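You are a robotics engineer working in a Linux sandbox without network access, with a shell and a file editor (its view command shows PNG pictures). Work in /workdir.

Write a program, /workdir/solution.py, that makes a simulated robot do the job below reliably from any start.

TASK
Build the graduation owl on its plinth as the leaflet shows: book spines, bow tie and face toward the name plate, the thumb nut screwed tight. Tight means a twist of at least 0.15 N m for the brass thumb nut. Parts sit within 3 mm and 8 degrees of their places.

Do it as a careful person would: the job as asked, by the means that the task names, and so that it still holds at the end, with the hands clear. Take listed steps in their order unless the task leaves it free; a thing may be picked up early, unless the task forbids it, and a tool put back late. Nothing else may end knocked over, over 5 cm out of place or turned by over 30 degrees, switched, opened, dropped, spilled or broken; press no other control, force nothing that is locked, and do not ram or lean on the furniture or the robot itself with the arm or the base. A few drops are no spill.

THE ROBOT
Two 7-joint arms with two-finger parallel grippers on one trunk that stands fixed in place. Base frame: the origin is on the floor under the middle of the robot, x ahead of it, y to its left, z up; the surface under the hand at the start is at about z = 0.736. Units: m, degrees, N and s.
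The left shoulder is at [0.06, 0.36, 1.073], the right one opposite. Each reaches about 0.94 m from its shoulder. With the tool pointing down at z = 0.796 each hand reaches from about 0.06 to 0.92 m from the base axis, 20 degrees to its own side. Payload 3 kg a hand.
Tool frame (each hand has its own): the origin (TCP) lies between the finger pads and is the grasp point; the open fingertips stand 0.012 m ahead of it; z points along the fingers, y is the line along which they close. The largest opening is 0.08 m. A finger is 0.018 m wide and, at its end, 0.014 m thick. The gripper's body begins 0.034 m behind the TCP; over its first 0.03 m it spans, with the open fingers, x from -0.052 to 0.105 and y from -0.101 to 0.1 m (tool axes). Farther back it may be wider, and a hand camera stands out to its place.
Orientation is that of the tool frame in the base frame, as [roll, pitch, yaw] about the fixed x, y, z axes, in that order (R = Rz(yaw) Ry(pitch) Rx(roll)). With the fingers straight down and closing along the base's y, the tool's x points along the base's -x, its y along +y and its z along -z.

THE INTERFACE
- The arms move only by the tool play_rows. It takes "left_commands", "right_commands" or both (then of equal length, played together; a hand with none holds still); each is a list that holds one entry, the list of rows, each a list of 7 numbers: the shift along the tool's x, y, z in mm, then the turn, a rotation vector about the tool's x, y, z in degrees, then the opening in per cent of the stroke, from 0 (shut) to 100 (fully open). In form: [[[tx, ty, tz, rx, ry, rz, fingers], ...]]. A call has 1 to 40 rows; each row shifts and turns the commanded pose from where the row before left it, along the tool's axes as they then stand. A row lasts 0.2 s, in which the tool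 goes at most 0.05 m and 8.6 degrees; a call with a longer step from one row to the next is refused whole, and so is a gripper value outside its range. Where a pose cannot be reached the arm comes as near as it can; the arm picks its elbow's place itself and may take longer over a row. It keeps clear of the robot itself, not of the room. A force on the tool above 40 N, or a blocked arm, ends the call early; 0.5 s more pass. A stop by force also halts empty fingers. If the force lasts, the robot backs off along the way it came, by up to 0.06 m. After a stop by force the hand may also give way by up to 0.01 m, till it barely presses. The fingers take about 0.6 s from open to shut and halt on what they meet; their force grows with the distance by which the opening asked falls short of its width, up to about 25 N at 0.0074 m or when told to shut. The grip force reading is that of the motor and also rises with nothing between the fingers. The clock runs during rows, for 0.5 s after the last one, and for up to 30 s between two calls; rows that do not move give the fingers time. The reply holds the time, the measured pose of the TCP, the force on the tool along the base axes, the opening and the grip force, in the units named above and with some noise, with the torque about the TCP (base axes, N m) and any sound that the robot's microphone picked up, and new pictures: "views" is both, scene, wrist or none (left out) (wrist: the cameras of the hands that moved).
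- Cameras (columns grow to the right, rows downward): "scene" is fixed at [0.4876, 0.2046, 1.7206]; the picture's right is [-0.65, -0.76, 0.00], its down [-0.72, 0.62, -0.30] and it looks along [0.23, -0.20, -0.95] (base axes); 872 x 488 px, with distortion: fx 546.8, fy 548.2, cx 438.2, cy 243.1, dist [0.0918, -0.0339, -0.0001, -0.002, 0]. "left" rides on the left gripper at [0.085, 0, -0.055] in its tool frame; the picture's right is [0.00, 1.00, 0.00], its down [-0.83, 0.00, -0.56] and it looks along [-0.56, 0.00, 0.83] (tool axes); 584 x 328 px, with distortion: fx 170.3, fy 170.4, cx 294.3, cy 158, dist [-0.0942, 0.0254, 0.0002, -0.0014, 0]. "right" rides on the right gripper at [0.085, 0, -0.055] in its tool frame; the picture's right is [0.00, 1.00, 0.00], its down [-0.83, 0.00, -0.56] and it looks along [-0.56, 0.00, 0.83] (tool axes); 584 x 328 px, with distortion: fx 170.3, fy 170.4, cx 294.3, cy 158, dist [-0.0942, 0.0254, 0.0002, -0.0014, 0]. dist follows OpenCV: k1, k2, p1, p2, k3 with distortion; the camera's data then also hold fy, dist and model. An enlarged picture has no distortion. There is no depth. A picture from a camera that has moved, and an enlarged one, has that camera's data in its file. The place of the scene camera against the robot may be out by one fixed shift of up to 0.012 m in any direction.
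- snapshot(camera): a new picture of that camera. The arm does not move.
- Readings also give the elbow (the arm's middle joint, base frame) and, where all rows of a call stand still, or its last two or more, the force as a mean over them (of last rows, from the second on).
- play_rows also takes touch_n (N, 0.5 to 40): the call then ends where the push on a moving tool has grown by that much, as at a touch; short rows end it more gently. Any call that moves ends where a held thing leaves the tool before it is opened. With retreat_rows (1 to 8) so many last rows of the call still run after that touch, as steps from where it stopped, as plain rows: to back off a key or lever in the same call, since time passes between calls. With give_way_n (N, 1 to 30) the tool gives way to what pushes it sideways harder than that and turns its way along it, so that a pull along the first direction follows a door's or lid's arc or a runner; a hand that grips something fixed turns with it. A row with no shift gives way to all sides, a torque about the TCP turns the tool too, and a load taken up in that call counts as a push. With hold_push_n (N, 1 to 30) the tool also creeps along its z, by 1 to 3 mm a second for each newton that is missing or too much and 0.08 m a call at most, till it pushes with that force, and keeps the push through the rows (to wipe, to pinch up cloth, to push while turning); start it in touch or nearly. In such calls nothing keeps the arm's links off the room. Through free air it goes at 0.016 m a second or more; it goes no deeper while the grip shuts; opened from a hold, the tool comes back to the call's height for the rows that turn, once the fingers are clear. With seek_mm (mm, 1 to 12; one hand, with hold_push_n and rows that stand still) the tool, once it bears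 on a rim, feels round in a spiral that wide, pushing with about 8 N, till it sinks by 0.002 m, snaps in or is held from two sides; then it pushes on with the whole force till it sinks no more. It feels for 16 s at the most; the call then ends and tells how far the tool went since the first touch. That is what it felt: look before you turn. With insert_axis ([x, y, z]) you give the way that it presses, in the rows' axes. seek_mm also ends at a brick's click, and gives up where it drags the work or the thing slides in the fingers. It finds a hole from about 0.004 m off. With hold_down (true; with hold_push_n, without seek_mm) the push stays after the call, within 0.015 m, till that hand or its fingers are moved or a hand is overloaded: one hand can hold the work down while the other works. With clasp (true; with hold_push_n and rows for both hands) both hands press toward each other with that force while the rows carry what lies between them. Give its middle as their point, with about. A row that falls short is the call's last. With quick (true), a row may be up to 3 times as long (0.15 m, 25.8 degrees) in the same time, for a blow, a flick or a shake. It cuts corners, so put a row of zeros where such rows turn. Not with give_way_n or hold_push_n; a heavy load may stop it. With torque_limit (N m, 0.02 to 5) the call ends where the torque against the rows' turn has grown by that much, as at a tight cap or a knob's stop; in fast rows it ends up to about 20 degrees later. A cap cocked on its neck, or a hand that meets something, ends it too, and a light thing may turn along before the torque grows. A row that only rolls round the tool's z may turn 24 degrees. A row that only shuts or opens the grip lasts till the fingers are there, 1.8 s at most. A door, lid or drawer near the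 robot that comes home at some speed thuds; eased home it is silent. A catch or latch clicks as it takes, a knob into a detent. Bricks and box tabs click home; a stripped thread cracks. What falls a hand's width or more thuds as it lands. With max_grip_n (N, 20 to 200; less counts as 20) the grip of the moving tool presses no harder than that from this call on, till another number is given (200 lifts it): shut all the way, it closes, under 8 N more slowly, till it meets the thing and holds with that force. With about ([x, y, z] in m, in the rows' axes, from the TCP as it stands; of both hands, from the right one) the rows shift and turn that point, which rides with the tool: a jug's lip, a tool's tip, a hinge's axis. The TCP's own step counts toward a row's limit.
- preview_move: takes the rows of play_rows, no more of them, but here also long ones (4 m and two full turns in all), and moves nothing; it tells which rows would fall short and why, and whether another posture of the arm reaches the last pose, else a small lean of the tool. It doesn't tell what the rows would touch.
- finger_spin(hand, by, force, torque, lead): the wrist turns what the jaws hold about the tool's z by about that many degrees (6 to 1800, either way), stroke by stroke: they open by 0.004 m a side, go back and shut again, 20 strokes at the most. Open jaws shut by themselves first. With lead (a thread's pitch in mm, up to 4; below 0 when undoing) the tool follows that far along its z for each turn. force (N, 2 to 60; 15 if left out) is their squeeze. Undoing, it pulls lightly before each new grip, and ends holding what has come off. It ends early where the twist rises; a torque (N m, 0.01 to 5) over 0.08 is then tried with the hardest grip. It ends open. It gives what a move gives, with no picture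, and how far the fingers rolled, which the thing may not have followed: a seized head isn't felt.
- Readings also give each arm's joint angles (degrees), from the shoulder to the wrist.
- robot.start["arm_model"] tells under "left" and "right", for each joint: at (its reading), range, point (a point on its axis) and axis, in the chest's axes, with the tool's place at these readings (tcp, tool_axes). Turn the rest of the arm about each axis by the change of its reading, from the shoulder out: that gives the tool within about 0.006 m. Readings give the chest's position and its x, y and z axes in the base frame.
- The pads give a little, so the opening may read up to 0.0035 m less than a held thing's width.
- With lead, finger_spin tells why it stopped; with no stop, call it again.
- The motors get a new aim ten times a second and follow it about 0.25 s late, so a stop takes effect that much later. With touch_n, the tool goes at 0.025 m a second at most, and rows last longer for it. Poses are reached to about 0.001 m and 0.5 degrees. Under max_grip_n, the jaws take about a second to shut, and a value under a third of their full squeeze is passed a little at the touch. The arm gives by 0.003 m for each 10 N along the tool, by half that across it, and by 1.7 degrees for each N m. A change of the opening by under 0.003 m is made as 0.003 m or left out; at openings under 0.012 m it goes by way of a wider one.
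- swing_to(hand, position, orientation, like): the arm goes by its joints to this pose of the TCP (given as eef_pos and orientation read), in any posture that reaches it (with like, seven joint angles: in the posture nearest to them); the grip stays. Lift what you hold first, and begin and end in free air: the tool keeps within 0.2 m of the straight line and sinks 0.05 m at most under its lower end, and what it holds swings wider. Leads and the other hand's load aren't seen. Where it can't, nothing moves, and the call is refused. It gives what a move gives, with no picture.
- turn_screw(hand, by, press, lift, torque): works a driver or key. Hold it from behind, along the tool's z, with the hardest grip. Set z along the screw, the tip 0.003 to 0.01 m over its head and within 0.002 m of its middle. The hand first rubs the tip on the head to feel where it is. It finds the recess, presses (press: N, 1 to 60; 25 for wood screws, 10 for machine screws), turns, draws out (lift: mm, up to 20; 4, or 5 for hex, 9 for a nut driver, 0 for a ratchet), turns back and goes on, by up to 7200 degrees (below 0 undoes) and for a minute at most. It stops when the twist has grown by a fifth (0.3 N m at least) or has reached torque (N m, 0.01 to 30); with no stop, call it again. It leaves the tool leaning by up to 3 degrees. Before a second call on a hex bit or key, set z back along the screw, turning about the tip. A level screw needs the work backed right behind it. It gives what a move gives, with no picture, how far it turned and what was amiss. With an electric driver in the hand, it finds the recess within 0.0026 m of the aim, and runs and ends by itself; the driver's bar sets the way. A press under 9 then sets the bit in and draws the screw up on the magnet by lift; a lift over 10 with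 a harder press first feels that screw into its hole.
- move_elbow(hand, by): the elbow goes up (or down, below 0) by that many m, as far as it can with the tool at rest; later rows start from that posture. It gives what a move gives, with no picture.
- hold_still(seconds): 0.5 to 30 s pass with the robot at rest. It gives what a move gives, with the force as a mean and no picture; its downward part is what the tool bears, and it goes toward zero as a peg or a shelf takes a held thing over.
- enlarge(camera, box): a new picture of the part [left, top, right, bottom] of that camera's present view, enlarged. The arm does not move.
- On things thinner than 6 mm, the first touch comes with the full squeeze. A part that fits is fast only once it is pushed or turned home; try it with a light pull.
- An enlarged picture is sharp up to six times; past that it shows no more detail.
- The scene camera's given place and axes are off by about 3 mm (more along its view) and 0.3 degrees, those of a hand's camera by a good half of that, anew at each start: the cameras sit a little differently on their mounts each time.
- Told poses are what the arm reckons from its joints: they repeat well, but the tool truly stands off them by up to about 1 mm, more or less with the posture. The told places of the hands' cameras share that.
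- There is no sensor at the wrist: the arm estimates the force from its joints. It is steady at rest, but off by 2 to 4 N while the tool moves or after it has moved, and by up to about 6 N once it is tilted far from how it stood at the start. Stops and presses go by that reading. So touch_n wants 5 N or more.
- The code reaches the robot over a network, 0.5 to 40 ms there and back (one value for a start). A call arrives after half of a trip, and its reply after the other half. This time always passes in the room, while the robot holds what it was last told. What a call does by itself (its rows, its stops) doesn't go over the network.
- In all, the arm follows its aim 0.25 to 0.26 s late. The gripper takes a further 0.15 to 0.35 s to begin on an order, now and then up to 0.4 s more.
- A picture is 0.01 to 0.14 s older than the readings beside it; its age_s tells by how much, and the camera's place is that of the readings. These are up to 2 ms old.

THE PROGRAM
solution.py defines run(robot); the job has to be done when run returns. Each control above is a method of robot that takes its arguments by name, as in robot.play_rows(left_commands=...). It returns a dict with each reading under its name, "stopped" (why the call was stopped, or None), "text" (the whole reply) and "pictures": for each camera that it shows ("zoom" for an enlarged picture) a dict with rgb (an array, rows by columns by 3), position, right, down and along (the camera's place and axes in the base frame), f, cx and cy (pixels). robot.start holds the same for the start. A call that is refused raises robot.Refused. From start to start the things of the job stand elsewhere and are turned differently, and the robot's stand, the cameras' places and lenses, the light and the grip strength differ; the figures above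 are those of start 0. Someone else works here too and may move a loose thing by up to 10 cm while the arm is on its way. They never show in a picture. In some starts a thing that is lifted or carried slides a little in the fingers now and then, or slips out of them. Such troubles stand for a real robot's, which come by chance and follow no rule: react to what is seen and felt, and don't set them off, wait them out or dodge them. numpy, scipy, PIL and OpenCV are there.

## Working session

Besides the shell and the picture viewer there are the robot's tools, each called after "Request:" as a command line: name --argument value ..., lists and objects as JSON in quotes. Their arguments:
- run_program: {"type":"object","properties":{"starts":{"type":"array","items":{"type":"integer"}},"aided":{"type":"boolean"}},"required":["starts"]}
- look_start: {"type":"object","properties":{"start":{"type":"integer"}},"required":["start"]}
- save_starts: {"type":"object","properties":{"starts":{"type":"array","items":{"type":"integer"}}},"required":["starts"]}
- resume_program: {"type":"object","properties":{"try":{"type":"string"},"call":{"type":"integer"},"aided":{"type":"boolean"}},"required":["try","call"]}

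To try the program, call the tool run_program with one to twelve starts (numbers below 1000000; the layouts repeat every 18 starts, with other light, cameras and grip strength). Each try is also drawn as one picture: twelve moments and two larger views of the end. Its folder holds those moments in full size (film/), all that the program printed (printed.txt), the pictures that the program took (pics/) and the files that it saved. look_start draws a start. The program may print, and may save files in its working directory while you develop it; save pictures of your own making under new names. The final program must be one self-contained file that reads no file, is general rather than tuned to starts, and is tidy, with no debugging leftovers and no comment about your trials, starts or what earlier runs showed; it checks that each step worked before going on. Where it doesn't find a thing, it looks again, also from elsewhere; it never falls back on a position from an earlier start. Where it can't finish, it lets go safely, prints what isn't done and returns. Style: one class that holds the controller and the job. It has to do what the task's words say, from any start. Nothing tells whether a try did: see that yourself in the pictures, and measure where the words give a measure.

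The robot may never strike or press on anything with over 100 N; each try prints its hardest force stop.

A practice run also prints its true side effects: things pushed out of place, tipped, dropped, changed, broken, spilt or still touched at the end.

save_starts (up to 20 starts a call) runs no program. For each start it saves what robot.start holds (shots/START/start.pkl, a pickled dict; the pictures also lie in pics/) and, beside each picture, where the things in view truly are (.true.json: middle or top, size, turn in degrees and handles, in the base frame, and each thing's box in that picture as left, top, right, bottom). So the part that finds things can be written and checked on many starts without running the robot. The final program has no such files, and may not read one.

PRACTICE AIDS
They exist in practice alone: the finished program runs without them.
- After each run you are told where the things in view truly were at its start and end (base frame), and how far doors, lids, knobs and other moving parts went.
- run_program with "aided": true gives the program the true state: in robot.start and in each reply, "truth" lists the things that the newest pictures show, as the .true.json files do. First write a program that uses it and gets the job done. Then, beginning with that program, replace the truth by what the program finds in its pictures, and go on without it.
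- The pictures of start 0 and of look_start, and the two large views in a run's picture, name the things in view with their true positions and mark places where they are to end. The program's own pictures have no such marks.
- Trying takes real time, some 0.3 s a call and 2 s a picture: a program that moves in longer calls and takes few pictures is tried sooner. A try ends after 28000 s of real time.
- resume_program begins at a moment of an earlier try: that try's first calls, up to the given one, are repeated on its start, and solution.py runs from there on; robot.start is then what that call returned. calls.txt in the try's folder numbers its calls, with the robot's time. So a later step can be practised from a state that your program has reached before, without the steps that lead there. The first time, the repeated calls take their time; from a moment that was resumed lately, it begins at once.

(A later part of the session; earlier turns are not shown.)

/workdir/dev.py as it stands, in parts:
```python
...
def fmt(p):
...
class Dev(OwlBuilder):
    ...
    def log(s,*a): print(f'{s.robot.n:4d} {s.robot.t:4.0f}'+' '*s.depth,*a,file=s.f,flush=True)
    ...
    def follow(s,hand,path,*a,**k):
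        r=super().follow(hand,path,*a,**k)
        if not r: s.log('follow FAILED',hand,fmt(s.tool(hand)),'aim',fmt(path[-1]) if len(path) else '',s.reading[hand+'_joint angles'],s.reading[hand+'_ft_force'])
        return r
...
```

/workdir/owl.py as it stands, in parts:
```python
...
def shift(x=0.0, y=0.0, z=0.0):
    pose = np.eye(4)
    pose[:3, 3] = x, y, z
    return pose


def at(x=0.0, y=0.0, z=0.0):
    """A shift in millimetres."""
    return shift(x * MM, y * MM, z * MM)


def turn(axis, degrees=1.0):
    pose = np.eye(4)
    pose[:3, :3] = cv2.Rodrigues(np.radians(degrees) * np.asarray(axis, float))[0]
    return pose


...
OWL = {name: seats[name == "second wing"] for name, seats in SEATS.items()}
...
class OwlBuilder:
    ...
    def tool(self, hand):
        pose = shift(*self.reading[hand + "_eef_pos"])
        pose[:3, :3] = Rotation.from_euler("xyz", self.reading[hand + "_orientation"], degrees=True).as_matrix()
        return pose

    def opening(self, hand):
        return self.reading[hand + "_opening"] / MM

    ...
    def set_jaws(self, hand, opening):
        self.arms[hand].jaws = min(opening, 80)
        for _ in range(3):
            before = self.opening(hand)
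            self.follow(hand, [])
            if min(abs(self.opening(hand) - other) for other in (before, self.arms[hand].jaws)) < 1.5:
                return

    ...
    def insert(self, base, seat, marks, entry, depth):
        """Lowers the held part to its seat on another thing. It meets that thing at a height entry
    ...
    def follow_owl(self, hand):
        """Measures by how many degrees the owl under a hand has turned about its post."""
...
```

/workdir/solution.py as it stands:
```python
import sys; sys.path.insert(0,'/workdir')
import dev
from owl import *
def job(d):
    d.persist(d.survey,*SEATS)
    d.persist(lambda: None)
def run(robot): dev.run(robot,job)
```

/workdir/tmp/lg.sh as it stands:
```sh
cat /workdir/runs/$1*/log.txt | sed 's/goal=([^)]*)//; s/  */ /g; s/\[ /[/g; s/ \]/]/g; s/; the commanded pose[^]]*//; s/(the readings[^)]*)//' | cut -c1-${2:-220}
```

Request:
run_program --starts '[19,20,23,25,26,27,30,31,32,33,34,35]' --aided true

```text
start 19: the program ran to its end; ended at 29 s after 50 calls; force stops 0; side effects: none; picture: runs/020_start19/film.png
truly, at the start (base frame, m): owl plinth middle [0.763, -0.004, 0.83], turned -94.0 degrees; red wooden book middle [0.643, 0.145, 0.739], turned -93.0 degrees; green wooden book middle [0.63, 0.04, 0.739], turned -137.0 degrees; blue wooden book middle [0.732, 0.127, 0.739], turned 101.0 degrees; owl body middle [0.822, 0.158, 0.757], turned -12.0 degrees; owl wing middle [0.845, -0.07, 0.755], turned 77.0 degrees; owl wing middle [0.689, 0.209, 0.755], turned 39.0 degrees; bow tie collar middle [0.629, -0.238, 0.737], turned -156.0 degrees; owl head middle [0.847, 0.25, 0.751], turned 83.0 degrees; mortarboard middle [0.811, -0.125, 0.739], turned -105.0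 degrees; gold tassel middle [0.652, -0.115, 0.767], turned -122.0 degrees; brass thumb nut middle [0.841, 0.081, 0.739], turned -54.0 degrees; wing stand middle [0.622, -0.096, 0.76], turned -122.0 degrees; crayon box middle [0.569, -0.372, 0.744], turned -97.0 degrees
truly, at the end (base frame, m): owl plinth middle [0.763, -0.004, 0.83], turned -94.0 degrees; red wooden book middle [0.643, 0.145, 0.739], turned -93.0 degrees; green wooden book middle [0.63, 0.04, 0.739], turned -137.0 degrees; blue wooden book middle [0.732, 0.127, 0.739], turned 101.0 degrees; owl body middle [0.822, 0.158, 0.757], turned -12.0 degrees; owl wing middle [0.845, -0.07, 0.755], turned 77.0 degrees; owl wing middle [0.689, 0.209, 0.755], turned 39.0 degrees; bow tie collar middle [0.629, -0.238, 0.737], turned -156.0 degrees; owl head middle [0.847, 0.25, 0.751], turned 83.0 degrees; mortarboard middle [0.811, -0.125, 0.739], turned -105.0 degrees; gold tassel middle [0.652, -0.115, 0.767], turned -122.0 degrees; brass thumb nut middle [0.841, 0.081, 0.739], turned -54.0 degrees; wing stand middle [0.622, -0.096, 0.76], turned -122.0 degrees

start 20: the simulator could not run this start; take another

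start 23: the program did not end by itself; ended at 29 s after 50 calls; force stops 0; side effects: none; picture: runs/020_start23/film.png
truly, at the start (base frame, m): owl plinth middle [0.829, 0.19, 0.829], turned 121.0 degrees; red wooden book middle [0.621, 0.284, 0.739], turned 83.0 degrees; green wooden book middle [0.885, 0.49, 0.739], turned 16.0 degrees; blue wooden book middle [0.743, 0.407, 0.739], turned 140.0 degrees; owl body middle [0.618, 0.509, 0.757], turned -3.0 degrees; owl wing middle [0.561, -0.127, 0.754], turned 67.0 degrees; owl wing middle [0.618, 0.339, 0.754], turned 51.0 degrees; bow tie collar middle [0.744, -0.093, 0.737], turned 45.0 degrees; owl head middle [0.859, 0.024, 0.751], turned -175.0 degrees; mortarboard middle [0.595, 0.173, 0.739], turned -135.0 degrees; gold tassel middle [0.667, 0.054, 0.767], turned -69.0 degrees; brass thumb nut middle [0.682, -0.076, 0.739], turned 174.0 degrees; wing stand middle [0.634, 0.042, 0.76], turned -69.0 degrees; crayon box middle [0.6, -0.199, 0.744], turned -91.0 degrees; raisin box middle [0.603, -0.294, 0.744], turned -88.0 degrees
truly, at the end (base frame, m): owl plinth middle [0.829, 0.19, 0.829], turned 121.0 degrees; red wooden book middle [0.621, 0.284, 0.739], turned 83.0 degrees; green wooden book middle [0.885, 0.49, 0.739], turned 16.0 degrees; blue wooden book middle [0.743, 0.407, 0.739], turned 140.0 degrees; owl body middle [0.618, 0.509, 0.757], turned -3.0 degrees; owl wing middle [0.561, -0.127, 0.754], turned 67.0 degrees; owl wing middle [0.618, 0.339, 0.754], turned 51.0 degrees; bow tie collar middle [0.744, -0.093, 0.737], turned 45.0 degrees; owl head middle [0.859, 0.024, 0.751], turned -175.0 degrees; mortarboard middle [0.595, 0.173, 0.739], turned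 -135.0 degrees; gold tassel middle [0.667, 0.054, 0.767], turned -69.0 degrees; brass thumb nut middle [0.682, -0.076, 0.739], turned 174.0 degrees; wing stand middle [0.634, 0.042, 0.76], turned -69.0 degrees; crayon box middle [0.6, -0.199, 0.744], turned -91.0 degrees; raisin box middle [0.603, -0.294, 0.744], turned -88.0 degrees

start 25: the program ran to its end; ended at 29 s after 50 calls; force stops 0; side effects: none; picture: runs/020_start25/film.png
truly, at the start (base frame, m): owl plinth middle [0.787, 0.098, 0.844], turned -81.0 degrees; red wooden book middle [0.583, 0.224, 0.754], turned -3.0 degrees; green wooden book middle [0.617, 0.383, 0.754], turned 69.0 degrees; blue wooden book middle [0.623, 0.112, 0.754], turned -72.0 degrees; owl body middle [0.807, 0.403, 0.772], turned -129.0 degrees; owl wing middle [0.678, 0.195, 0.769], turned 84.0 degrees; owl wing middle [0.689, 0.147, 0.769], turned -49.0 degrees; bow tie collar middle [0.621, -0.177, 0.752], turned 37.0 degrees; owl head middle [0.789, 0.256, 0.766], turned 43.0 degrees; mortarboard middle [0.787, -0.137, 0.754], turned 35.0 degrees; gold tassel middle [0.739, -0.023, 0.782], turned -79.0 degrees; brass thumb nut middle [0.562, -0.06, 0.753], turned -22.0 degrees; crayon box middle [0.618, -0.261, 0.759], turned -86.0 degrees; raisin box middle [0.629, -0.355, 0.759], turned -83.0 degrees; sticker box middle [0.64, -0.449, 0.759], turned -80.0 degrees; folded yellow t-shirt middle [0.897, -0.321, 0.781], turned -82.0 degrees
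truly, at the end (base frame, m): owl plinth middle [0.787, 0.098, 0.844], turned -81.0 degrees; red wooden book middle [0.583, 0.224, 0.754], turned -3.0 degrees; green wooden book middle [0.617, 0.383, 0.754], turned 69.0 degrees; blue wooden book middle [0.623, 0.112, 0.754], turned -72.0 degrees; owl body middle [0.807, 0.403, 0.772], turned -129.0 degrees; owl wing middle [0.678, 0.195, 0.769], turned 84.0 degrees; owl wing middle [0.689, 0.147, 0.769], turned -49.0 degrees; bow tie collar middle [0.621, -0.177, 0.752], turned 37.0 degrees; owl head middle [0.789, 0.256, 0.766], turned 43.0 degrees; mortarboard middle [0.787, -0.137, 0.754], turned 35.0 degrees; gold tassel middle [0.739, -0.023, 0.782], turned -79.0 degrees; brass thumb nut middle [0.562, -0.06, 0.753], turned -22.0 degrees; wing stand middle [0.704, -0.029, 0.775], turned -79.0 degrees; crayon box middle [0.618, -0.261, 0.759], turned -86.0 degrees

start 26: the program did not end by itself; ended at 28 s after 50 calls; force stops 0; side effects: none; picture: runs/020_start26/film.png
truly, at the start (base frame, m): owl plinth middle [0.779, 0.119, 0.841], turned -11.0 degrees; red wooden book middle [0.859, 0.408, 0.75], turned -110.0 degrees; green wooden book middle [0.709, 0.239, 0.75], turned -125.0 degrees; blue wooden book middle [0.589, 0.114, 0.75], turned 71.0 degrees; owl body middle [0.666, 0.359, 0.768], turned -101.0 degrees; owl wing middle [0.668, 0.085, 0.766], turned -88.0 degrees; owl wing middle [0.746, -0.073, 0.766], turned 175.0 degrees; bow tie collar middle [0.799, 0.008, 0.748], turned -72.0 degrees; owl head middle [0.878, 0.241, 0.762], turned -25.0 degrees; mortarboard middle [0.764, -0.113, 0.75], turned -49.0 degrees; gold tassel middle [0.668, -0.012, 0.778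], turned -97.0 degrees; brass thumb nut middle [0.862, 0.03, 0.75], turned 44.0 degrees; crayon box middle [0.581, -0.217, 0.755], turned -96.0 degrees; raisin box middle [0.577, -0.312, 0.755], turned -93.0 degrees; wing stand middle [0.634, -0.006, 0.771], turned -97.0 degrees; sticker box middle [0.572, -0.407, 0.755], turned -90.0 degrees
truly, at the end (base frame, m): owl plinth middle [0.779, 0.119, 0.841], turned -11.0 degrees; red wooden book middle [0.859, 0.408, 0.75], turned -110.0 degrees; green wooden book middle [0.709, 0.239, 0.75], turned -125.0 degrees; blue wooden book middle [0.589, 0.114, 0.75], turned 71.0 degrees; owl body middle [0.666, 0.359, 0.768], turned -101.0 degrees; owl wing middle [0.668, 0.085, 0.766], turned -88.0 degrees; owl wing middle [0.746, -0.073, 0.766], turned 175.0 degrees; bow tie collar middle [0.799, 0.008, 0.748], turned -72.0 degrees; owl head middle [0.878, 0.241, 0.762], turned -25.0 degrees; mortarboard middle [0.764, -0.113, 0.75], turned -49.0 degrees; gold tassel middle [0.668, -0.012, 0.778], turned -97.0 degrees; brass thumb nut middle [0.862, 0.03, 0.75], turned 44.0 degrees; wing stand middle [0.634, -0.006, 0.771], turned -97.0 degrees; crayon box middle [0.581, -0.217, 0.755], turned -96.0 degrees; raisin box middle [0.577, -0.312, 0.755], turned -93.0 degrees

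start 27: the program ran to its end; ended at 28 s after 50 calls; force stops 0; side effects: none; picture: runs/020_start27/film.png
truly, at the start (base frame, m): owl plinth middle [0.8, 0.178, 0.843], turned -136.0 degrees; red wooden book middle [0.554, 0.433, 0.753], turned 12.0 degrees; green wooden book middle [0.713, 0.283, 0.753], turned -176.0 degrees; blue wooden book middle [0.582, 0.283, 0.753], turned -82.0 degrees; owl body middle [0.666, 0.517, 0.771], turned -21.0 degrees; owl wing middle [0.669, 0.356, 0.768], turned 24.0 degrees; owl wing middle [0.774, 0.37, 0.768], turned -49.0 degrees; bow tie collar middle [0.616, 0.169, 0.751], turned 61.0 degrees; owl head middle [0.697, 0.432, 0.765], turned -3.0 degrees; mortarboard middle [0.763, 0.032, 0.753], turned 169.0 degrees; gold tassel middle [0.669, 0.067, 0.781], turned -96.0 degrees; brass thumb nut middle [0.669, -0.037, 0.752], turned -47.0 degrees; crayon box middle [0.601, -0.157, 0.758], turned -86.0 degrees; wing stand middle [0.635, 0.072, 0.774], turned -96.0 degrees; raisin box middle [0.612, -0.251, 0.758], turned -83.0 degrees
truly, at the end (base frame, m): owl plinth middle [0.8, 0.178, 0.843], turned -136.0 degrees; red wooden book middle [0.554, 0.433, 0.753], turned 12.0 degrees; green wooden book middle [0.713, 0.283, 0.753], turned -176.0 degrees; blue wooden book middle [0.582, 0.283, 0.753], turned -82.0 degrees; owl body middle [0.666, 0.517, 0.771], turned -21.0 degrees; owl wing middle [0.669, 0.356, 0.768], turned 24.0 degrees; owl wing middle [0.774, 0.37, 0.768], turned -49.0 degrees; bow tie collar middle [0.616, 0.169, 0.751], turned 61.0 degrees; owl head middle [0.697, 0.432, 0.765], turned -3.0 degrees; mortarboard middle [0.763, 0.032, 0.753], turned 169.0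 degrees; gold tassel middle [0.669, 0.067, 0.781], turned -96.0 degrees; brass thumb nut middle [0.669, -0.037, 0.752], turned -47.0 degrees; wing stand middle [0.635, 0.072, 0.774], turned -96.0 degrees; crayon box middle [0.601, -0.157, 0.758], turned -86.0 degrees; raisin box middle [0.612, -0.251, 0.758], turned -83.0 degrees

start 30: the program ran to its end; ended at 41 s after 56 calls; force stops 0; side effects: none; picture: runs/020_start30/film.png
truly, at the start (base frame, m): owl plinth middle [0.7, 0.294, 0.842], turned -151.0 degrees; red wooden book middle [0.802, 0.497, 0.752], turned 100.0 degrees; green wooden book middle [0.662, 0.513, 0.752], turned -171.0 degrees; blue wooden book middle [0.683, 0.412, 0.752], turned 141.0 degrees; owl body middle [0.578, 0.423, 0.77], turned 81.0 degrees; owl wing middle [0.607, 0.057, 0.767], turned -92.0 degrees; owl wing middle [0.762, 0.01, 0.767], turned -85.0 degrees; bow tie collar middle [0.9, 0.148, 0.75], turned -128.0 degrees; owl head middle [0.883, 0.238, 0.764], turned 5.0 degrees; mortarboard middle [0.689, 0.004, 0.752], turned -47.0 degrees; gold tassel middle [0.797, 0.172, 0.78], turned -81.0 degrees; brass thumb nut middle [0.67, 0.097, 0.751], turned -90.0 degrees; crayon box middle [0.66, -0.159, 0.757], turned -86.0 degrees; raisin box middle [0.671, -0.253, 0.757], turned -83.0 degrees; sticker box middle [0.682, -0.347, 0.757], turned -80.0 degrees; wing stand middle [0.762, 0.168, 0.773], turned -81.0 degrees
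truly, at the end (base frame, m): owl plinth middle [0.7, 0.294, 0.842], turned -151.0 degrees; red wooden book middle [0.802, 0.497, 0.752], turned 100.0 degrees; green wooden book middle [0.662, 0.513, 0.752], turned -171.0 degrees; blue wooden book middle [0.683, 0.412, 0.752], turned 141.0 degrees; owl body middle [0.578, 0.423, 0.77], turned 81.0 degrees; owl wing middle [0.607, 0.057, 0.767], turned -92.0 degrees; owl wing middle [0.762, 0.01, 0.767], turned -85.0 degrees; bow tie collar middle [0.9, 0.148, 0.75], turned -128.0 degrees; owl head middle [0.883, 0.238, 0.764], turned 5.0 degrees; mortarboard middle [0.689, 0.004, 0.752], turned -47.0 degrees; gold tassel middle [0.797, 0.172, 0.78], turned -81.0 degrees; brass thumb nut middle [0.67, 0.097, 0.751], turned -90.0 degrees; crayon box middle [0.66, -0.159, 0.757], turned -86.0 degrees; wing stand middle [0.762, 0.168, 0.773], turned -81.0 degrees; raisin box middle [0.671, -0.253, 0.757], turned -83.0 degrees; gift tray middle [0.897, -0.226, 0.759], turned -83.0 degrees

start 31: the simulator could not run this start; take another

start 32: the program did not end by itself; ended at 29 s after 50 calls; force stops 0; side effects: none; picture: runs/020_start32/film.png
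truly, at the start (base frame, m): owl plinth middle [0.722, 0.257, 0.844], turned 31.0 degrees; red wooden book middle [0.588, 0.158, 0.753], turned 143.0 degrees; green wooden book middle [0.656, 0.395, 0.753], turned 99.0 degrees; blue wooden book middle [0.866, 0.067, 0.753], turned -123.0 degrees; owl body middle [0.878, 0.385, 0.771], turned 76.0 degrees; owl wing middle [0.805, -0.113, 0.769], turned -170.0 degrees; owl wing middle [0.613, 0.304, 0.769], turned -7.0 degrees; bow tie collar middle [0.601, 0.023, 0.751], turned -147.0 degrees; owl head middle [0.775, 0.407, 0.765], turned -38.0 degrees; mortarboard middle [0.635, -0.141, 0.753], turned -107.0 degrees; gold tassel middle [0.766, 0.053, 0.781], turned -79.0 degrees; brass thumb nut middle [0.681, 0.16, 0.753], turned -173.0 degrees; crayon box middle [0.603, -0.272, 0.758], turned -92.0 degrees; wing stand middle [0.731, 0.047, 0.774], turned -79.0 degrees; raisin box middle [0.604, -0.367, 0.758], turned -89.0 degrees; gift tray middle [0.832, -0.364, 0.76], turned -89.0 degrees
truly, at the end (base frame, m): owl plinth middle [0.722, 0.257, 0.844], turned 31.0 degrees; red wooden book middle [0.588, 0.158, 0.753], turned 143.0 degrees; green wooden book middle [0.656, 0.395, 0.753], turned 99.0 degrees; blue wooden book middle [0.866, 0.067, 0.753], turned -123.0 degrees; owl body middle [0.878, 0.385, 0.771], turned 76.0 degrees; owl wing middle [0.805, -0.113, 0.769], turned -170.0 degrees; owl wing middle [0.613, 0.304, 0.769], turned -7.0 degrees; bow tie collar middle [0.601, 0.023, 0.751], turned -147.0 degrees; owl head middle [0.775, 0.407, 0.765], turned -38.0 degrees; mortarboard middle [0.635, -0.141, 0.753], turned -107.0 degrees; gold tassel middle [0.766, 0.053, 0.781], turned -79.0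 degrees; brass thumb nut middle [0.681, 0.16, 0.753], turned -173.0 degrees; wing stand middle [0.731, 0.047, 0.774], turned -79.0 degrees; crayon box middle [0.603, -0.272, 0.758], turned -92.0 degrees

start 33: the program ran to its end; ended at 38 s after 54 calls; force stops 0; side effects: none; picture: runs/020_start33/film.png
truly, at the start (base frame, m): owl plinth middle [0.753, 0.027, 0.831], turned -147.0 degrees; red wooden book middle [0.645, 0.177, 0.741], turned -172.0 degrees; green wooden book middle [0.639, 0.282, 0.741], turned -122.0 degrees; blue wooden book middle [0.818, 0.184, 0.741], turned 12.0 degrees; owl body middle [0.752, 0.274, 0.759], turned 25.0 degrees; owl wing middle [0.601, -0.109, 0.756], turned -25.0 degrees; owl wing middle [0.625, -0.23, 0.756], turned -178.0 degrees; bow tie collar middle [0.616, 0.074, 0.739], turned -124.0 degrees; owl head middle [0.93, 0.254, 0.753], turned -130.0 degrees; mortarboard middle [0.838, -0.24, 0.741], turned -97.0 degrees; gold tassel middle [0.778, -0.122, 0.769], turned -91.0 degrees; brass thumb nut middle [0.873, -0.118, 0.74], turned 107.0 degrees; crayon box middle [0.636, -0.365, 0.746], turned -89.0 degrees; raisin box middle [0.642, -0.46, 0.746], turned -86.0 degrees
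truly, at the end (base frame, m): owl plinth middle [0.753, 0.027, 0.831], turned -147.0 degrees; red wooden book middle [0.645, 0.177, 0.741], turned -172.0 degrees; green wooden book middle [0.639, 0.282, 0.741], turned -122.0 degrees; blue wooden book middle [0.818, 0.184, 0.741], turned 12.0 degrees; owl body middle [0.752, 0.274, 0.759], turned 25.0 degrees; owl wing middle [0.601, -0.109, 0.756], turned -25.0 degrees; owl wing middle [0.625, -0.23, 0.756], turned -178.0 degrees; bow tie collar middle [0.616, 0.074, 0.739], turned -124.0 degrees; owl head middle [0.93, 0.254, 0.753], turned -130.0 degrees; mortarboard middle [0.838, -0.24, 0.741], turned -97.0 degrees; gold tassel middle [0.778, -0.122, 0.769], turned -91.0 degrees; brass thumb nut middle [0.873, -0.118, 0.74], turned 107.0 degrees; wing stand middle [0.743, -0.121, 0.762], turned -91.0 degrees; folded yellow t-shirt middle [0.912, -0.438, 0.768], turned -85.0 degrees; gift tray middle [0.87, -0.444, 0.748], turned -86.0 degrees; crayon box middle [0.636, -0.365, 0.746], turned -89.0 degrees

start 34: the simulator could not run this start; take another

start 35: the simulator could not run this start; take another
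```

```bash
cd /workdir; for r in runs/020_*; do echo == $r; ls $r | tr '\n' ' '; echo; tail -5 $r/printed.txt | cut -c1-300; tail -2 $r/calls.txt | cut -c1-120; tail -3 $r/log.txt | cut -c1-200; done; dmesg 2>/dev/null | tail -5
```

```text
== runs/020_start19
calls.txt cases.pkl film film.png log.txt ov pics printed.txt solution.py state0.pkl state50.pkl 
49 29.1 s enlarge
50 29.1 s snapshot
  50   29  identify 336s z0.7320 wall0.55 doubt [] missing [] #1 q1.35
  50   29     leaf plin[-1.4 -0.8 0.5 y-0 T0] stan[-0.8 -0.3 1.0 y0 T0] red [-0.4 -0.2 1.0 y0 T0] gree[-0.7 0.2 1.0 y-0 T0] blue[-0.2 0.2 1.0 y-0 T0] body[-0.3 -1.0 1.0 y-1 T0] head[-0.5 -0.1 1.0 y10 
  50   29 END real 620 built 0
== runs/020_start20
log.txt ov pics printed.txt solution.py state0.pkl 
   0    0 SURVEY red book green book blue book body wing second wing collar head mortarboard tassel nut
   6    9  calibrate left [-1.2 -0.1 -1. ]
  27   22  calibrate right [-1.7  0.1 -0.1]
== runs/020_start23
calls.txt film film.png log.txt ov pics printed.txt solution.py state0.pkl 
49 28.8 s enlarge
50 28.8 s snapshot
   0    0 SURVEY red book green book blue book body wing second wing collar head mortarboard tassel nut
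   6   10  calibrate left [-0.5  0.1  1.4]
  27   22  calibrate right [ 1.9  1.6 -0.1]
== runs/020_start25
calls.txt cases.pkl film film.png log.txt ov pics printed.txt solution.py state0.pkl state50.pkl 
49 28.8 s enlarge
50 28.8 s snapshot
  50   29  identify 339s z0.7451 wall0.55 doubt [] missing [] #1 q1.43
  50   29     leaf plin[-0.3 -2.2 -0.4 y-0 T0] stan[-0.7 -1.8 -0.9 y0 T0] red [-1.5 -1.1 -0.9 y-0 T0] gree[-1.1 -1.5 -0.9 y-0 T0] blue[0.5 -2.1 -0.9 y0 T0] body[-1.0 -1.9 -0.9 y0 T0] head[-0.4 -2.2 -0
  50   29 END real 620 built 0
== runs/020_start26
calls.txt film film.png log.txt ov pics printed.txt solution.py state0.pkl 
49 28.4 s enlarge
50 28.4 s snapshot
   0    0 SURVEY red book green book blue book body wing second wing collar head mortarboard tassel nut
   6    9  calibrate left [-0.1 -2.1 -2.2]
  27   22  calibrate right [ 2.3  1.9 -1.9]
== runs/020_start27
calls.txt cases.pkl film film.png log.txt ov pics printed.txt solution.py state0.pkl state50.pkl 
49 28.4 s enlarge
50 28.4 s snapshot
  50   28  identify 265s z0.7425 wall0.55 doubt [] missing [] #1 q1.30
  50   28     leaf plin[-0.2 1.0 -2.0 y0 T0] stan[-1.6 -0.1 -2.5 y-0 T0] red [-0.8 1.9 -2.5 y-0 T0] gree[0.2 0.7 -2.5 y0 T0] blue[-0.4 1.1 -2.5 y-0 T0] body[-1.3 1.4 -2.5 y1 T0] head[0.6 2.5 -2.5 y7 T
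  50   28 END real 310 built 0
== runs/020_start30
calls.txt cases.pkl film film.png log.txt ov pics printed.txt solution.py state0.pkl state56.pkl 
55 41.2 s play_rows
56 41.4 s enlarge
  54   40  !! move_elbow ['right hand out of reach, approached as far as the arm can: row 1'] [4.5, 46.2, 24.5, 88.9, 6.4, 45.3, -87.6]
  56   41  examine mortarboard #2 q1.16 (688.4,3.9,744.5 y43.5 t0.0) err[-0.6 -0.1 0.5 y1 T0]
  56   41 END real 629 built 0
== runs/020_start31
log.txt ov pics printed.txt solution.py state0.pkl 
   0    0 SURVEY red book green book blue book body wing second wing collar head mortarboard tassel nut
   6    9  calibrate left [ 1.5 -1.4 -1.8]
  27   22  calibrate right [ 2.2  0.5 -1.4]
== runs/020_start32
calls.txt film film.png log.txt ov pics printed.txt solution.py state0.pkl 
49 28.8 s enlarge
50 28.8 s snapshot
   0    0 SURVEY red book green book blue book body wing second wing collar head mortarboard tassel nut
   6   10  calibrate left [-0.6  0.2 -1.6]
  27   23  calibrate right [-0.9  0.8  1.5]
== runs/020_start33
calls.txt cases.pkl film film.png log.txt ov pics printed.txt solution.py state0.pkl state54.pkl 
53 37.9 s play_rows
54 38.1 s enlarge
  50   30     leaf plin[-0.6 -0.5 0.3 y-0 T0] stan[-0.4 -0.0 -0.2 y0 T0] red [-0.4 -1.2 -0.1 y-0 T0] gree[-0.9 -1.0 -0.1 y-0 T0] blue[-0.1 -0.9 -0.1 y0 T0] body[-0.5 -1.3 -0.1 y-1 T0] head[-0.9 -0.7 -
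  54   38  examine mortarboard #2 q1.29 (837.8,-240.3,732.9 y82.9 t0.0) err[-0.2 -0.3 -0.1 y-0 T0]
  54   38 END real 626 built 0
== runs/020_start34
log.txt ov pics printed.txt solution.py state0.pkl 
   0    0 SURVEY red book green book blue book body wing second wing collar head mortarboard tassel nut
   6    8  calibrate left [ 0.1 -0.7 -2.9]
  27   21  calibrate right [-0.5  0.7  0.6]
== runs/020_start35
log.txt ov pics printed.txt solution.py state0.pkl 
   0    0 SURVEY red book green book blue book body wing second wing collar head mortarboard tassel nut
   6    9  calibrate left [ 1.8  0.  -0.8]
  27   22  calibrate right [ 1.9  2.  -0.7]tail: cannot open 'runs/020_start20/calls.txt' for reading: No such file or directory
tail: cannot open 'runs/020_start31/calls.txt' for reading: No such file or directory
tail: cannot open 'runs/020_start34/calls.txt' for reading: No such file or directory
tail: cannot open 'runs/020_start35/calls.txt' for reading: No such file or directory
```

```bash
cd /workdir && cat runs/018_start9/solution.py; sh tmp/lg.sh 019_start0 330 | tail -22; sh tmp/lg.sh 019_start11 330 | tail -14
```

```text
import sys; sys.path.insert(0,'/workdir')
import dev
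from dev import *
def job(d):
    h='left';R=d.robot.r
    def P(rows,**k):
        d.reading=R.play_rows(left_commands=[rows],**k);return d.reading
    mz=lambda r:r[h+'_wrist_torque'][2]
    def step(a,n,down=0,g=0,**k):
        r=P([[0,0,down,0,0,0,g]]*bool(down)+[[0,0,0,0,0,a,g]]*n,**k);m=[mz(r)];F=r[h+'_ft_force'];st=r['stopped'];t=fmt(d.tool(h))
        m+=[mz(R.hold_still(seconds=.5)) for _ in range(2)]
        o=[mz(P([[0,0,0,0,0,0,38]]*2))]+[mz(R.hold_still(seconds=.5)) for _ in range(2)]
        d.robot.snapshot(camera='scene');T=d.robot.truth
        d.log(a,n,down,g,t,F,m,o,'dM %.3f'%(m[0]-np.mean(o)),st,[(n,T[n][0]['yaw']) for n in('plinth','nut') if n in T],round(time.time()-d.t0))
        P([[0,0,-down,0,0,0,38]]+[[0,0,0,0,0,-a,38]]*n)
    shut=lambda:P([[0,0,0,0,0,0,0]]*4)
    step(8,1);step(8,1,g=38);step(8,2,g=38)
    for a,n,dn in[(8,1,0),(6,1,0),(6,1,1.2),(8,2,1.2),(8,4,1.2),(20,2,1.2),(8,4,0)]:
        shut();step(a,n,dn)
    for tl in(.2,.25,.3):
        shut();step(8,5,1.2,torque_limit=tl)
def run(robot): dev.run(robot,job,'/workdir/runs/015_start9/state391.pkl')
 779 995 measure nut #170 q1.60 (731.8,210.5,737.0 y10.0 t0.0) moved [1.8 0.5 1.6 -0. -0. 10.] err[1.8 1.5 1.4 y7 T0]
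 781 997 measure nut #171 q1.60 (731.8,210.7,736.9 y2.9 t0.1) moved [-0.1 0.2 -0. -0. -0.1 -7.1] err[1.8 1.7 1.4 y-0 T0]
 786 1004 grasp True #172 q0.95 moved [-0.1 0.1 -0.8 0.2 -0.3 0.] (731.6,210.8,756.5 y2.9 t0.2) err[1.6 0.8 0.9 y-0 T0] op23.6
 786 1004 plan nut -> cost=0.00 hand=left grip=grip(z[0. 0. -1.] x[1. 0.3 0.] at[-0.1 -0. 13.7]) last=True 0s
 786 1004 MOUNT (595.9,28.7,923.5 y-165.5 t0.1)
 792 1014 measure plinth #173 q1.49 (595.8,28.9,735.8 y14.6 t0.2) moved [-0.2 -0.1 0.4 -0.2 -0.1 0.1] err[-0.3 -0.3 0.3 y1 T0]
 793 1014 grasp True #174 q1.74 moved [0.2 -0. -0.1 0.2 0.2 0.1] (543.4,58.8,952.4 y-165.7 t0.3) err[-0.5 -0.2 0.9 y0 T0] op23.6
 795 1016 grasp True #175 q1.59 moved [0.2 0. -0.3 0.2 0.2 -0.] (595.1,28.9,942.2 y-165.2 t0.3) err[-0.9 -0.1 0.7 y-0 T0] op23.6
 797 1019 !! play_rows ["stopped in row 3 (left hand): the force on the tool changed by as much as was asked] 
 797 1019 follow FAILED left (595.4,29.5,943.6 y-150.0 t179.9) aim (595.8,29.5,943.2 y-150.2 t179.8) [33.4, 21.9, -1.8, 108.4, 0.8, 49.6, 61.2] [-2.3, -1.3, 0.7]
 797 1019 lower 6 -> 6.40 2s
 797 1019 TIGHTEN left
 798 1070 !! finger_spin ['fingers rolled: 900.0', 'strokes: 6'] [4.4, 25.1, 29.6, 108.2, -15.5, 50.3, -109.3]
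 799 1070 follow_owl left -> 1.36 2s
 800 1132 !! finger_spin ['fingers rolled: 900.0', 'strokes: 7'] [2.7, 25.7, 31.5, 108.6, -16.6, 49.9, -108.8]
 801 1132 follow_owl left -> 7.73 2s
 802 1162 !! finger_spin ['fingers rolled: 360.0', 'strokes: 4'] [2.3, 26.0, 32.0, 108.4, -16.8, 49.9, -109.4]
 803 1162 follow_owl left -> 20.41 2s
 810 1172 follow_owl left -> 2.22 2s
 811 1172 measure nut #176 q1.66 (593.3,25.1,925.5 y-16.1 t0.7) moved [-0. -1.2 1.7 0.4 -0.6 1.] err[2.3 2.0 2.0 y1 T0]
 811 1172 RECOVER
 812 1180 END real 1270 built 11
 530 761 identify 1s z0.7464 wall0.55 doubt [] missing [] #117 q1.23
 530 761 leaf plin[-0.7 0.1 0.1 y0 T0] stan[-1.0 -0.7 -0.6 y-0 T0] red [-0.9 -1.3 -0.4 y-1 T0] gree[-0.9 -0.3 -0.4 y0 T0] blue[-0.9 -0.3 -0.4 y0 T0] head[-1.0 -0.2 0.6 y0 T0] mort[-0.7 -0.4 0.6 y0 T0] tass[-1.0 -0.8 0.6 y0 T0] nut[-1.1 -0.4 1.6 y5 T0] coll[-1.0 -0.1 0.6 y0 T0] wing[0.1 -2.4 0.3 y-4 T4] seco[-1.8 1.7 0.4 y-4 T4] 
 530 761 ADD nut
 530 761 plan nut -> cost=0.00 hand=right grip=grip(z[0. 0. -1.] x[-1. 0. -0.] at[-0. 0. 14.5]) last=True 0s
 533 770 measure nut #118 q1.66 (641.8,-79.6,940.0 y175.4 t0.4) moved [2.9 -0.1 0.9 -0.1 0. 8.8] err[1.8 -0.5 2.5 y-2 T0]
 535 772 measure nut #119 q1.63 (641.5,-79.4,939.1 y170.6 t0.3) moved [-0.3 0.2 -1. 0.1 0. -4.8] err[1.5 -0.4 1.5 y-6 T0]
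 536 775 TIGHTEN right
 537 829 !! finger_spin ['fingers rolled: 900.0', 'strokes: 6'] [25.4, 23.8, 0.4, 103.7, -1.3, 52.8, 33.8]
 538 829 follow_owl right -> 7.41 2s
 539 883 !! finger_spin ['fingers rolled: 441.0', 'strokes: 6', 'stopped: the twist at the wrist rose to the torque asked for'] [12.1, 24.2, 15.1, 104.1, -9.1, 52.7, -42.2]
 540 883 follow_owl right -> 76.28 2s
 547 892 follow_owl right -> 3.30 2s
 547 892 RECOVER
 548 898 END real 1042 built 11
```

```bash
cd /workdir && cut -c1-330 runs/018_start9/log.txt; cat runs/018_start9/printed.txt | tail -3
```

```text
   1  724 8 1 0 0 (784.7,177.2,935.8 y-86.0 t179.2) [0.9, 0.7, 0.1] [-0.02, -0.05, -0.05] [-0.04, -0.04, -0.04] dM 0.020 None [('plinth', -110.0), ('nut', -137.0)] 10
   2  724 8 1 0 38 (784.7,177.3,935.7 y-86.0 t179.2) [1.2, 1.0, 0.5] [-0.09, -0.11, -0.1] [-0.1, -0.11, -0.11] dM 0.017 None [('plinth', -110.0), ('nut', -137.0)] 14
   3  724 8 2 0 38 (784.9,176.9,936.1 y-94.2 t179.2) [1.3, -1.3, -0.7] [-0.06, -0.07, -0.08] [-0.07, -0.08, -0.08] dM 0.017 None [('plinth', -110.0), ('nut', -137.0)] 17
   4  724 8 1 0 0 (784.8,177.8,935.4 y-85.8 t179.2) [0.4, 0.9, -0.1] [0.06, 0.04, 0.04] [-0.09, -0.1, -0.1] dM 0.157 None [('plinth', -110.0), ('nut', -146.0)] 32
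   5  724 6 1 0 0 (784.8,177.9,935.7 y-83.8 t179.1) [-0.7, 1.5, -0.5] [-0.03, -0.09, -0.1] [-0.15, -0.15, -0.15] dM 0.120 None [('plinth', -110.0), ('nut', -152.0)] 46
   6  724 6 1 1.2 0 (784.8,176.6,935.7 y-83.7 t179.2) [0.0, 1.3, 1.6] [0.0, -0.03, -0.03] [-0.08, -0.08, -0.08] dM 0.080 None [('plinth', -111.0), ('nut', -152.0)] 62
   7  724 8 2 1.2 0 (784.2,177.1,936.1 y-93.9 t179.2) [-1.4, 0.1, 4.0] [0.11, 0.04, 0.0] [-0.04, -0.04, -0.04] dM 0.150 None [('plinth', -112.0), ('nut', -161.0)] 77
   8  724 8 4 1.2 0 (784.8,177.7,935.9 y-110.0 t179.1) [3.2, -1.1, 2.3] [-0.02, -0.09, -0.09] [-0.14, -0.14, -0.14] dM 0.120 None [('plinth', -124.0), ('nut', -177.0)] 95
   9  724 20 2 1.2 0 (784.3,177.3,935.0 y-118.1 t179.4) [-0.4, -1.8, -1.2] [-0.16, -0.24, -0.24] [-0.19, -0.19, -0.19] dM 0.030 None [('plinth', -132.0), ('nut', 175.0)] 112
  10  724 8 4 0 0 (784.6,177.0,936.3 y-109.9 t179.1) [-0.6, 0.1, 0.4] [-0.05, -0.09, -0.08] [-0.1, -0.11, -0.11] dM 0.057 None [('plinth', -164.0), ('nut', 143.0)] 131
  11  724 8 5 1.2 0 (784.4,177.9,935.2 y-117.6 t179.1) [0.6, -0.3, 1.6] [-0.15, -0.22, -0.21] [-0.26, -0.25, -0.26] dM 0.107 None [('plinth', -176.0), ('nut', 130.0)] 148
  12  724 8 5 1.2 0 (784.6,177.2,935.8 y-79.3 t179.3) [0.6, 1.5, 0.3] [-0.03, -0.09, -0.08] [-0.11, -0.11, -0.12] dM 0.083 stopped in row 3 (left hand): the torque grew by the amount asked; the commanded pose is now the measured one [('plinth', -177.0), ('nut', 129.0)] 165
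  13  724 8 5 1.2 0 (784.2,177.1,936.8 y-87.7 t179.3) [0.9, 0.3, 4.1] [0.09, 0.04, 0.03] [-0.14, -0.15, -0.14] dM 0.233 None [('plinth', 175.0), ('nut', 117.0)] 185
  13  724 END real 186 built 10
```

```bash
cd /workdir && cat > solution.py <<'E'
import sys; sys.path.insert(0,'/workdir')
import dev
from dev import *
def job(d):
    h='left';R=d.robot;arm=d.arms[h];arm.aim=d.tool(h);arm.jaws=0
    def rep(tag):
        F=d.reading[h+'_ft_force'];a=d.follow_owl(h);T=R.truth;p=d.known['plinth']@OWL['nut']
        d.log(tag,fmt(d.tool(h)),'nut',fmt(p),[(n,T[n][0]['centre'],T[n][0]['yaw']) for n in('plinth','nut') if n in T],'rel',(T['nut'][0]['yaw']-T['plinth'][0]['yaw']+180)%360-180)
        d.follow(h,[shift(*(p[:2,3]-d.tool(h)[:2,3]))@d.tool(h)])
    def spin(**k):
        d.reading=R.finger_spin(hand=h,**k);arm.aim,arm.jaws=d.tool(h),d.opening(h)
    for k in range(8):
        spin(by=450,force=15,torque=.06,lead=1);s=d.reading['stopped'] or 'twist' in d.reading['text'];rep('spin')
        if s: break
    def press(mm,back=30):
        d.set_jaws(h,36);d.follow(h,[d.tool(h)@turn(Z,-back)]);d.set_jaws(h,0);f=d.reading[h+'_ft_force'];d.follow(h,[at(z=-mm)@d.tool(h)]);d.log('press',mm,f,d.reading[h+'_ft_force'])
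    z0=d.tool(h)[2,3]
    def up(): d.set_jaws(h,36);d.follow(h,[shift(z=z0-d.tool(h)[2,3])@d.tool(h)])
    for k in range(2):
        press(2,60*(k==0));spin(by=60,force=25,torque=.2,lead=1);up();rep('pressed spin')
    for mm in(1.5,1.5,2.5,2.5,4,4,6,6):
        press(mm,20);d.follow(h,[arm.aim@turn(Z,20)]);d.log(d.reading[h+'_ft_force'],d.reading[h+'_wrist_torque']);up();rep('nip')
def run(robot): dev.run(robot,job,'/workdir/runs/019_start0/state759.pkl')
E
```

```text
(no output)
```

Request:
resume_program --try "019_start0" --call 797 --aided true

```text
start 0: the program ran to its end; ended at 1391 s after 115 calls; force stops 0; side effects: ow cap is still touched; picture: runs/021_start0/film.png
truly, at the start (base frame, m): owl plinth middle [0.615, 0.029, 0.834], turned -21.0 degrees; red wooden book middle [0.643, 0.234, 0.744], turned -7.0 degrees; green wooden book middle [0.613, 0.331, 0.744], turned 68.0 degrees; blue wooden book middle [0.787, 0.116, 0.744], turned 156.0 degrees; owl body middle [0.742, 0.219, 0.762], turned 13.0 degrees; owl wing middle [0.828, -0.253, 0.759], turned 24.0 degrees; owl wing middle [0.802, -0.186, 0.759], turned -113.0 degrees; bow tie collar middle [0.608, -0.247, 0.742], turned -14.0 degrees; owl head middle [0.806, -0.014, 0.756], turned -18.0 degrees; mortarboard middle [0.838, -0.152, 0.744], turned -77.0 degrees; gold tassel middle [0.654, -0.133, 0.772], turned -113.0 degrees; brass thumb nut middle [0.727, 0.01, 0.743], turned -4.0 degrees; crayon box middle [0.571, -0.331, 0.749], turned -97.0 degrees; wing stand middle [0.622, -0.118, 0.765], turned -113.0 degrees; raisin box middle [0.564, -0.426, 0.749], turned -94.0 degrees; sticker box middle [0.557, -0.521, 0.749], turned -91.0 degrees
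truly, at the end (base frame, m): owl plinth middle [0.594, 0.035, 0.834], turned -86.0 degrees; red wooden book middle [0.594, 0.035, 0.758], turned -87.0 degrees; green wooden book middle [0.594, 0.035, 0.773], turned -86.0 degrees; blue wooden book middle [0.594, 0.035, 0.789], turned -87.0 degrees; owl body middle [0.594, 0.035, 0.823], turned -86.0 degrees; owl wing middle [0.596, 0.011, 0.829], turned -86.0 degrees; owl wing middle [0.593, 0.06, 0.829], turned 94.0 degrees; bow tie collar middle [0.587, 0.035, 0.855], turned -86.0 degrees; owl head middle [0.591, 0.035, 0.881], turned -87.0 degrees; mortarboard middle [0.594, 0.035, 0.909], turned 93.0 degrees; gold tassel middle [0.59, 0.015, 0.907], turned -102.0 degrees; brass thumb nut middle [0.594, 0.035, 0.931], turned 37.0 degrees; wing stand middle [0.62, -0.118, 0.765], turned -113.0 degrees; raisin box middle [0.564, -0.426, 0.749], turned -94.0 degrees; crayon box middle [0.571, -0.331, 0.749], turned -97.0 degrees; sticker box middle [0.557, -0.521, 0.749], turned -91.0 degrees
```

```bash
cd /workdir; sh tmp/lg.sh 021_start0 300 | grep -v follow_owl | sed "s/'plinth', //; s/'nut', //"
```

```text
 1 1056 !! finger_spin ['fingers rolled: 450.0', 'strokes: 5'] [18.4, 22.8, 14.3, 108.1, -7.0, 49.9, -24.5]
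 2 1056 spin (596.1,29.3,942.1 y119.3 t179.9) nut (595.9,29.1,923.5 y14.7 t0.1) [([0.596, 0.029, 0.834], 14.0), ([0.596, 0.029, 0.936], 97.0)] rel 83.0
 4 1093 !! finger_spin ['fingers rolled: 450.0', 'strokes: 4'] [4.3, 25.1, 29.8, 108.1, -15.4, 50.9, -108.9]
 5 1093 spin (594.6,30.0,940.5 y29.5 t179.7) nut (595.9,30.4,923.5 y12.6 t0.1) [([0.594, 0.029, 0.834], 12.0), ([0.594, 0.029, 0.934], 7.0)] rel -5.0
 7 1130 !! finger_spin ['fingers rolled: 450.0', 'strokes: 4'] [-9.5, 30.6, 45.8, 107.3, -27.2, 53.7, -192.1]
 8 1130 spin (594.8,30.9,938.5 y-61.0 t179.7) nut (595.5,30.9,923.5 y6.7 t0.1) [([0.594, 0.031, 0.834], 6.0), ([0.594, 0.031, 0.933], -83.0)] rel -89.0
 10 1196 !! finger_spin ['fingers rolled: 450.0', 'strokes: 8'] [2.8, 26.0, 31.4, 108.2, -16.9, 50.9, -108.5]
 11 1196 spin (594.1,31.1,935.3 y29.0 t179.5) nut (596.1,31.7,923.5 y0.7 t0.1) [([0.594, 0.031, 0.834], -1.0), ([0.594, 0.031, 0.932], -172.0)] rel -171.0
 13 1249 !! finger_spin ['fingers rolled: 324.0', 'strokes: 7', 'stopped: the twist at the wrist rose to the torque asked for'] [12.7, 23.5, 19.9, 109.0, -9.2, 49.5, -38.5]
 14 1249 spin (594.1,35.1,934.7 y104.4 t179.1) nut (596.1,31.7,923.5 y-13.5 t0.1) [([0.593, 0.036, 0.834], -14.0), ([0.593, 0.036, 0.931], -158.0)] rel -144.0
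 20 1258 press 2 [0.1, 1.0, 2.6] [-1.3, 1.7, 5.9]
 21 1264 !! finger_spin ['fingers rolled: 60.0', 'strokes: 1'] [13.1, 23.9, 19.7, 108.4, -9.6, 49.8, -38.1]
 24 1267 pressed spin (595.8,33.0,935.2 y104.4 t179.3) nut (594.6,33.7,923.5 y-28.2 t0.1) [([0.595, 0.035, 0.834], -30.0), ([0.595, 0.035, 0.931], 142.0)] rel 172.0
 30 1275 press 2 [0.6, 0.5, 2.0] [-0.7, 1.2, 5.1]
 31 1283 !! finger_spin ['fingers rolled: 60.0', 'strokes: 1'] [4.0, 25.4, 29.4, 108.6, -14.7, 50.1, -94.9]
 34 1285 pressed spin (595.5,34.8,935.2 y44.4 t179.0) nut (594.8,34.6,923.5 y-71.0 t0.1) [([0.598, 0.035, 0.834], -72.0), ([0.598, 0.035, 0.931], 88.0)] rel 160.0
 40 1294 press 1.5 [0.7, -2.8, 1.2] [1.1, -3.1, 3.2]
 41 1295 [-2.0, 1.7, 8.3] [-0.06, -0.16, 0.36]
 44 1298 nip (594.9,33.6,933.5 y44.4 t179.4) nut (596.5,36.0,923.5 y-83.6 t0.1) [([0.596, 0.035, 0.834], -83.0), ([0.596, 0.035, 0.931], 68.0)] rel 151.0
 50 1306 press 1.5 [-0.4, -2.3, 0.4] [-0.5, -1.3, 4.6]
 51 1308 [0.4, -1.7, 6.4] [0.16, -0.06, 0.08]
 54 1311 nip (595.9,35.9,933.5 y44.5 t179.4) nut (596.2,35.8,923.5 y-84.6 t0.1) [([0.595, 0.035, 0.834], -85.0), ([0.595, 0.035, 0.931], 67.0)] rel 152.0
 60 1319 press 2.5 [-0.3, 0.2, 3.0] [-1.8, 1.3, 9.0]
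 61 1321 [-0.3, -3.6, 6.7] [0.37, -0.14, 0.15]
 64 1324 nip (595.6,35.1,932.4 y44.5 t179.4) nut (596.1,35.8,923.5 y-84.9 t0.1) [([0.595, 0.034, 0.834], -85.0), ([0.595, 0.034, 0.931], 67.0)] rel 152.0
 70 1332 press 2.5 [-1.3, -0.5, 3.1] [-3.0, 0.9, 8.7]
 71 1334 [0.8, 0.9, 6.2] [-0.36, -0.22, 0.26]
 74 1336 nip (596.1,36.3,932.5 y44.7 t179.4) nut (595.6,36.4,923.5 y-86.3 t0.1) [([0.595, 0.035, 0.834], -86.0), ([0.595, 0.035, 0.931], 65.0)] rel 151.0
 80 1345 follow FAILED left (595.6,37.1,931.7 y64.3 t179.3) aim (595.5,37.1,927.7 y64.3 t179.2) [6.8, 24.8, 26.1, 109.1, -13.1, 49.3, -76.2] [-3.1, 1.4, 9.6]
 80 1345 press 4 [-0.7, -0.2, 1.9] [-3.1, 1.4, 9.6]
 81 1346 [-2.2, 2.5, 9.1] [0.03, -0.14, 0.15]
 84 1349 nip (595.9,36.5,931.2 y44.6 t179.5) nut (595.3,36.3,923.5 y-86.2 t0.2) [([0.595, 0.035, 0.834], -86.0), ([0.595, 0.035, 0.931], 65.0)] rel 151.0
 90 1358 follow FAILED left (595.2,36.4,930.4 y64.6 t179.6) aim (595.1,36.5,926.4 y64.6 t179.6) [7.1, 24.9, 25.9, 109.2, -13.6, 49.0, -75.5] [-2.9, 1.7, 11.8]
 90 1358 press 4 [-1.2, -0.9, 4.4] [-2.9, 1.7, 11.8]
 91 1359 [0.6, -0.4, 12.9] [0.06, 0.08, 0.07]
 93 1362 follow FAILED left (595.6,36.6,930.2 y44.6 t179.3) aim (595.8,36.8,935.1 y44.9 t179.4) [3.9, 25.7, 29.4, 108.8, -15.4, 49.8, -94.5] [-0.1, -0.5, 4.0]
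 94 1362 nip (595.6,36.6,930.2 y44.6 t179.3) nut (595.6,36.7,923.5 y-86.0 t0.2) [([0.595, 0.035, 0.834], -86.0), ([0.595, 0.035, 0.931], 57.0)] rel 143.0
 100 1370 follow FAILED left (595.6,36.6,929.9 y64.4 t179.2) aim (595.6,36.6,923.9 y64.4 t179.2) [6.8, 25.0, 26.2, 109.0, -13.2, 49.3, -76.0] [-0.1, 0.0, 11.8]
 100 1370 press 6 [1.4, -0.7, 0.7] [-0.1, 0.0, 11.8]
 101 1372 [-2.7, 0.1, 12.5] [0.08, -0.24, -0.01]
 103 1375 follow FAILED left (595.3,36.3,929.7 y44.3 t179.5) aim (595.3,36.3,935.1 y44.3 t179.4) [3.8, 25.6, 29.4, 109.3, -15.6, 49.1, -94.5] [-0.9, -1.4, 3.5]
 104 1375 nip (595.3,36.3,929.7 y44.3 t179.5) nut (595.7,36.6,923.5 y-86.6 t0.2) [([0.595, 0.035, 0.834], -86.0), ([0.595, 0.035, 0.931], 56.0)] rel 142.0
 110 1383 follow FAILED left (594.9,37.1,929.9 y64.6 t179.7) aim (594.8,37.2,923.9 y64.6 t179.7) [6.9, 24.9, 26.0, 109.3, -13.7, 49.0, -75.5] [-5.2, 0.7, 16.4]
 110 1383 press 6 [-1.9, -1.2, 4.9] [-5.2, 0.7, 16.4]
 111 1385 [-3.3, 0.6, 14.7] [0.45, -0.14, 0.07]
 113 1388 follow FAILED left (595.2,36.9,929.7 y44.7 t179.8) aim (595.2,36.9,935.1 y44.7 t179.7) [4.0, 25.6, 29.3, 109.2, -15.9, 49.3, -93.9] [-1.3, -1.3, 4.7]
 114 1388 nip (595.2,36.9,929.7 y44.7 t179.8) nut (595.3,36.9,923.5 y-86.1 t0.2) [([0.594, 0.035, 0.834], -86.0), ([0.594, 0.035, 0.931], 37.0)] rel 123.0
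 115 1391 END real 819 built 10
```

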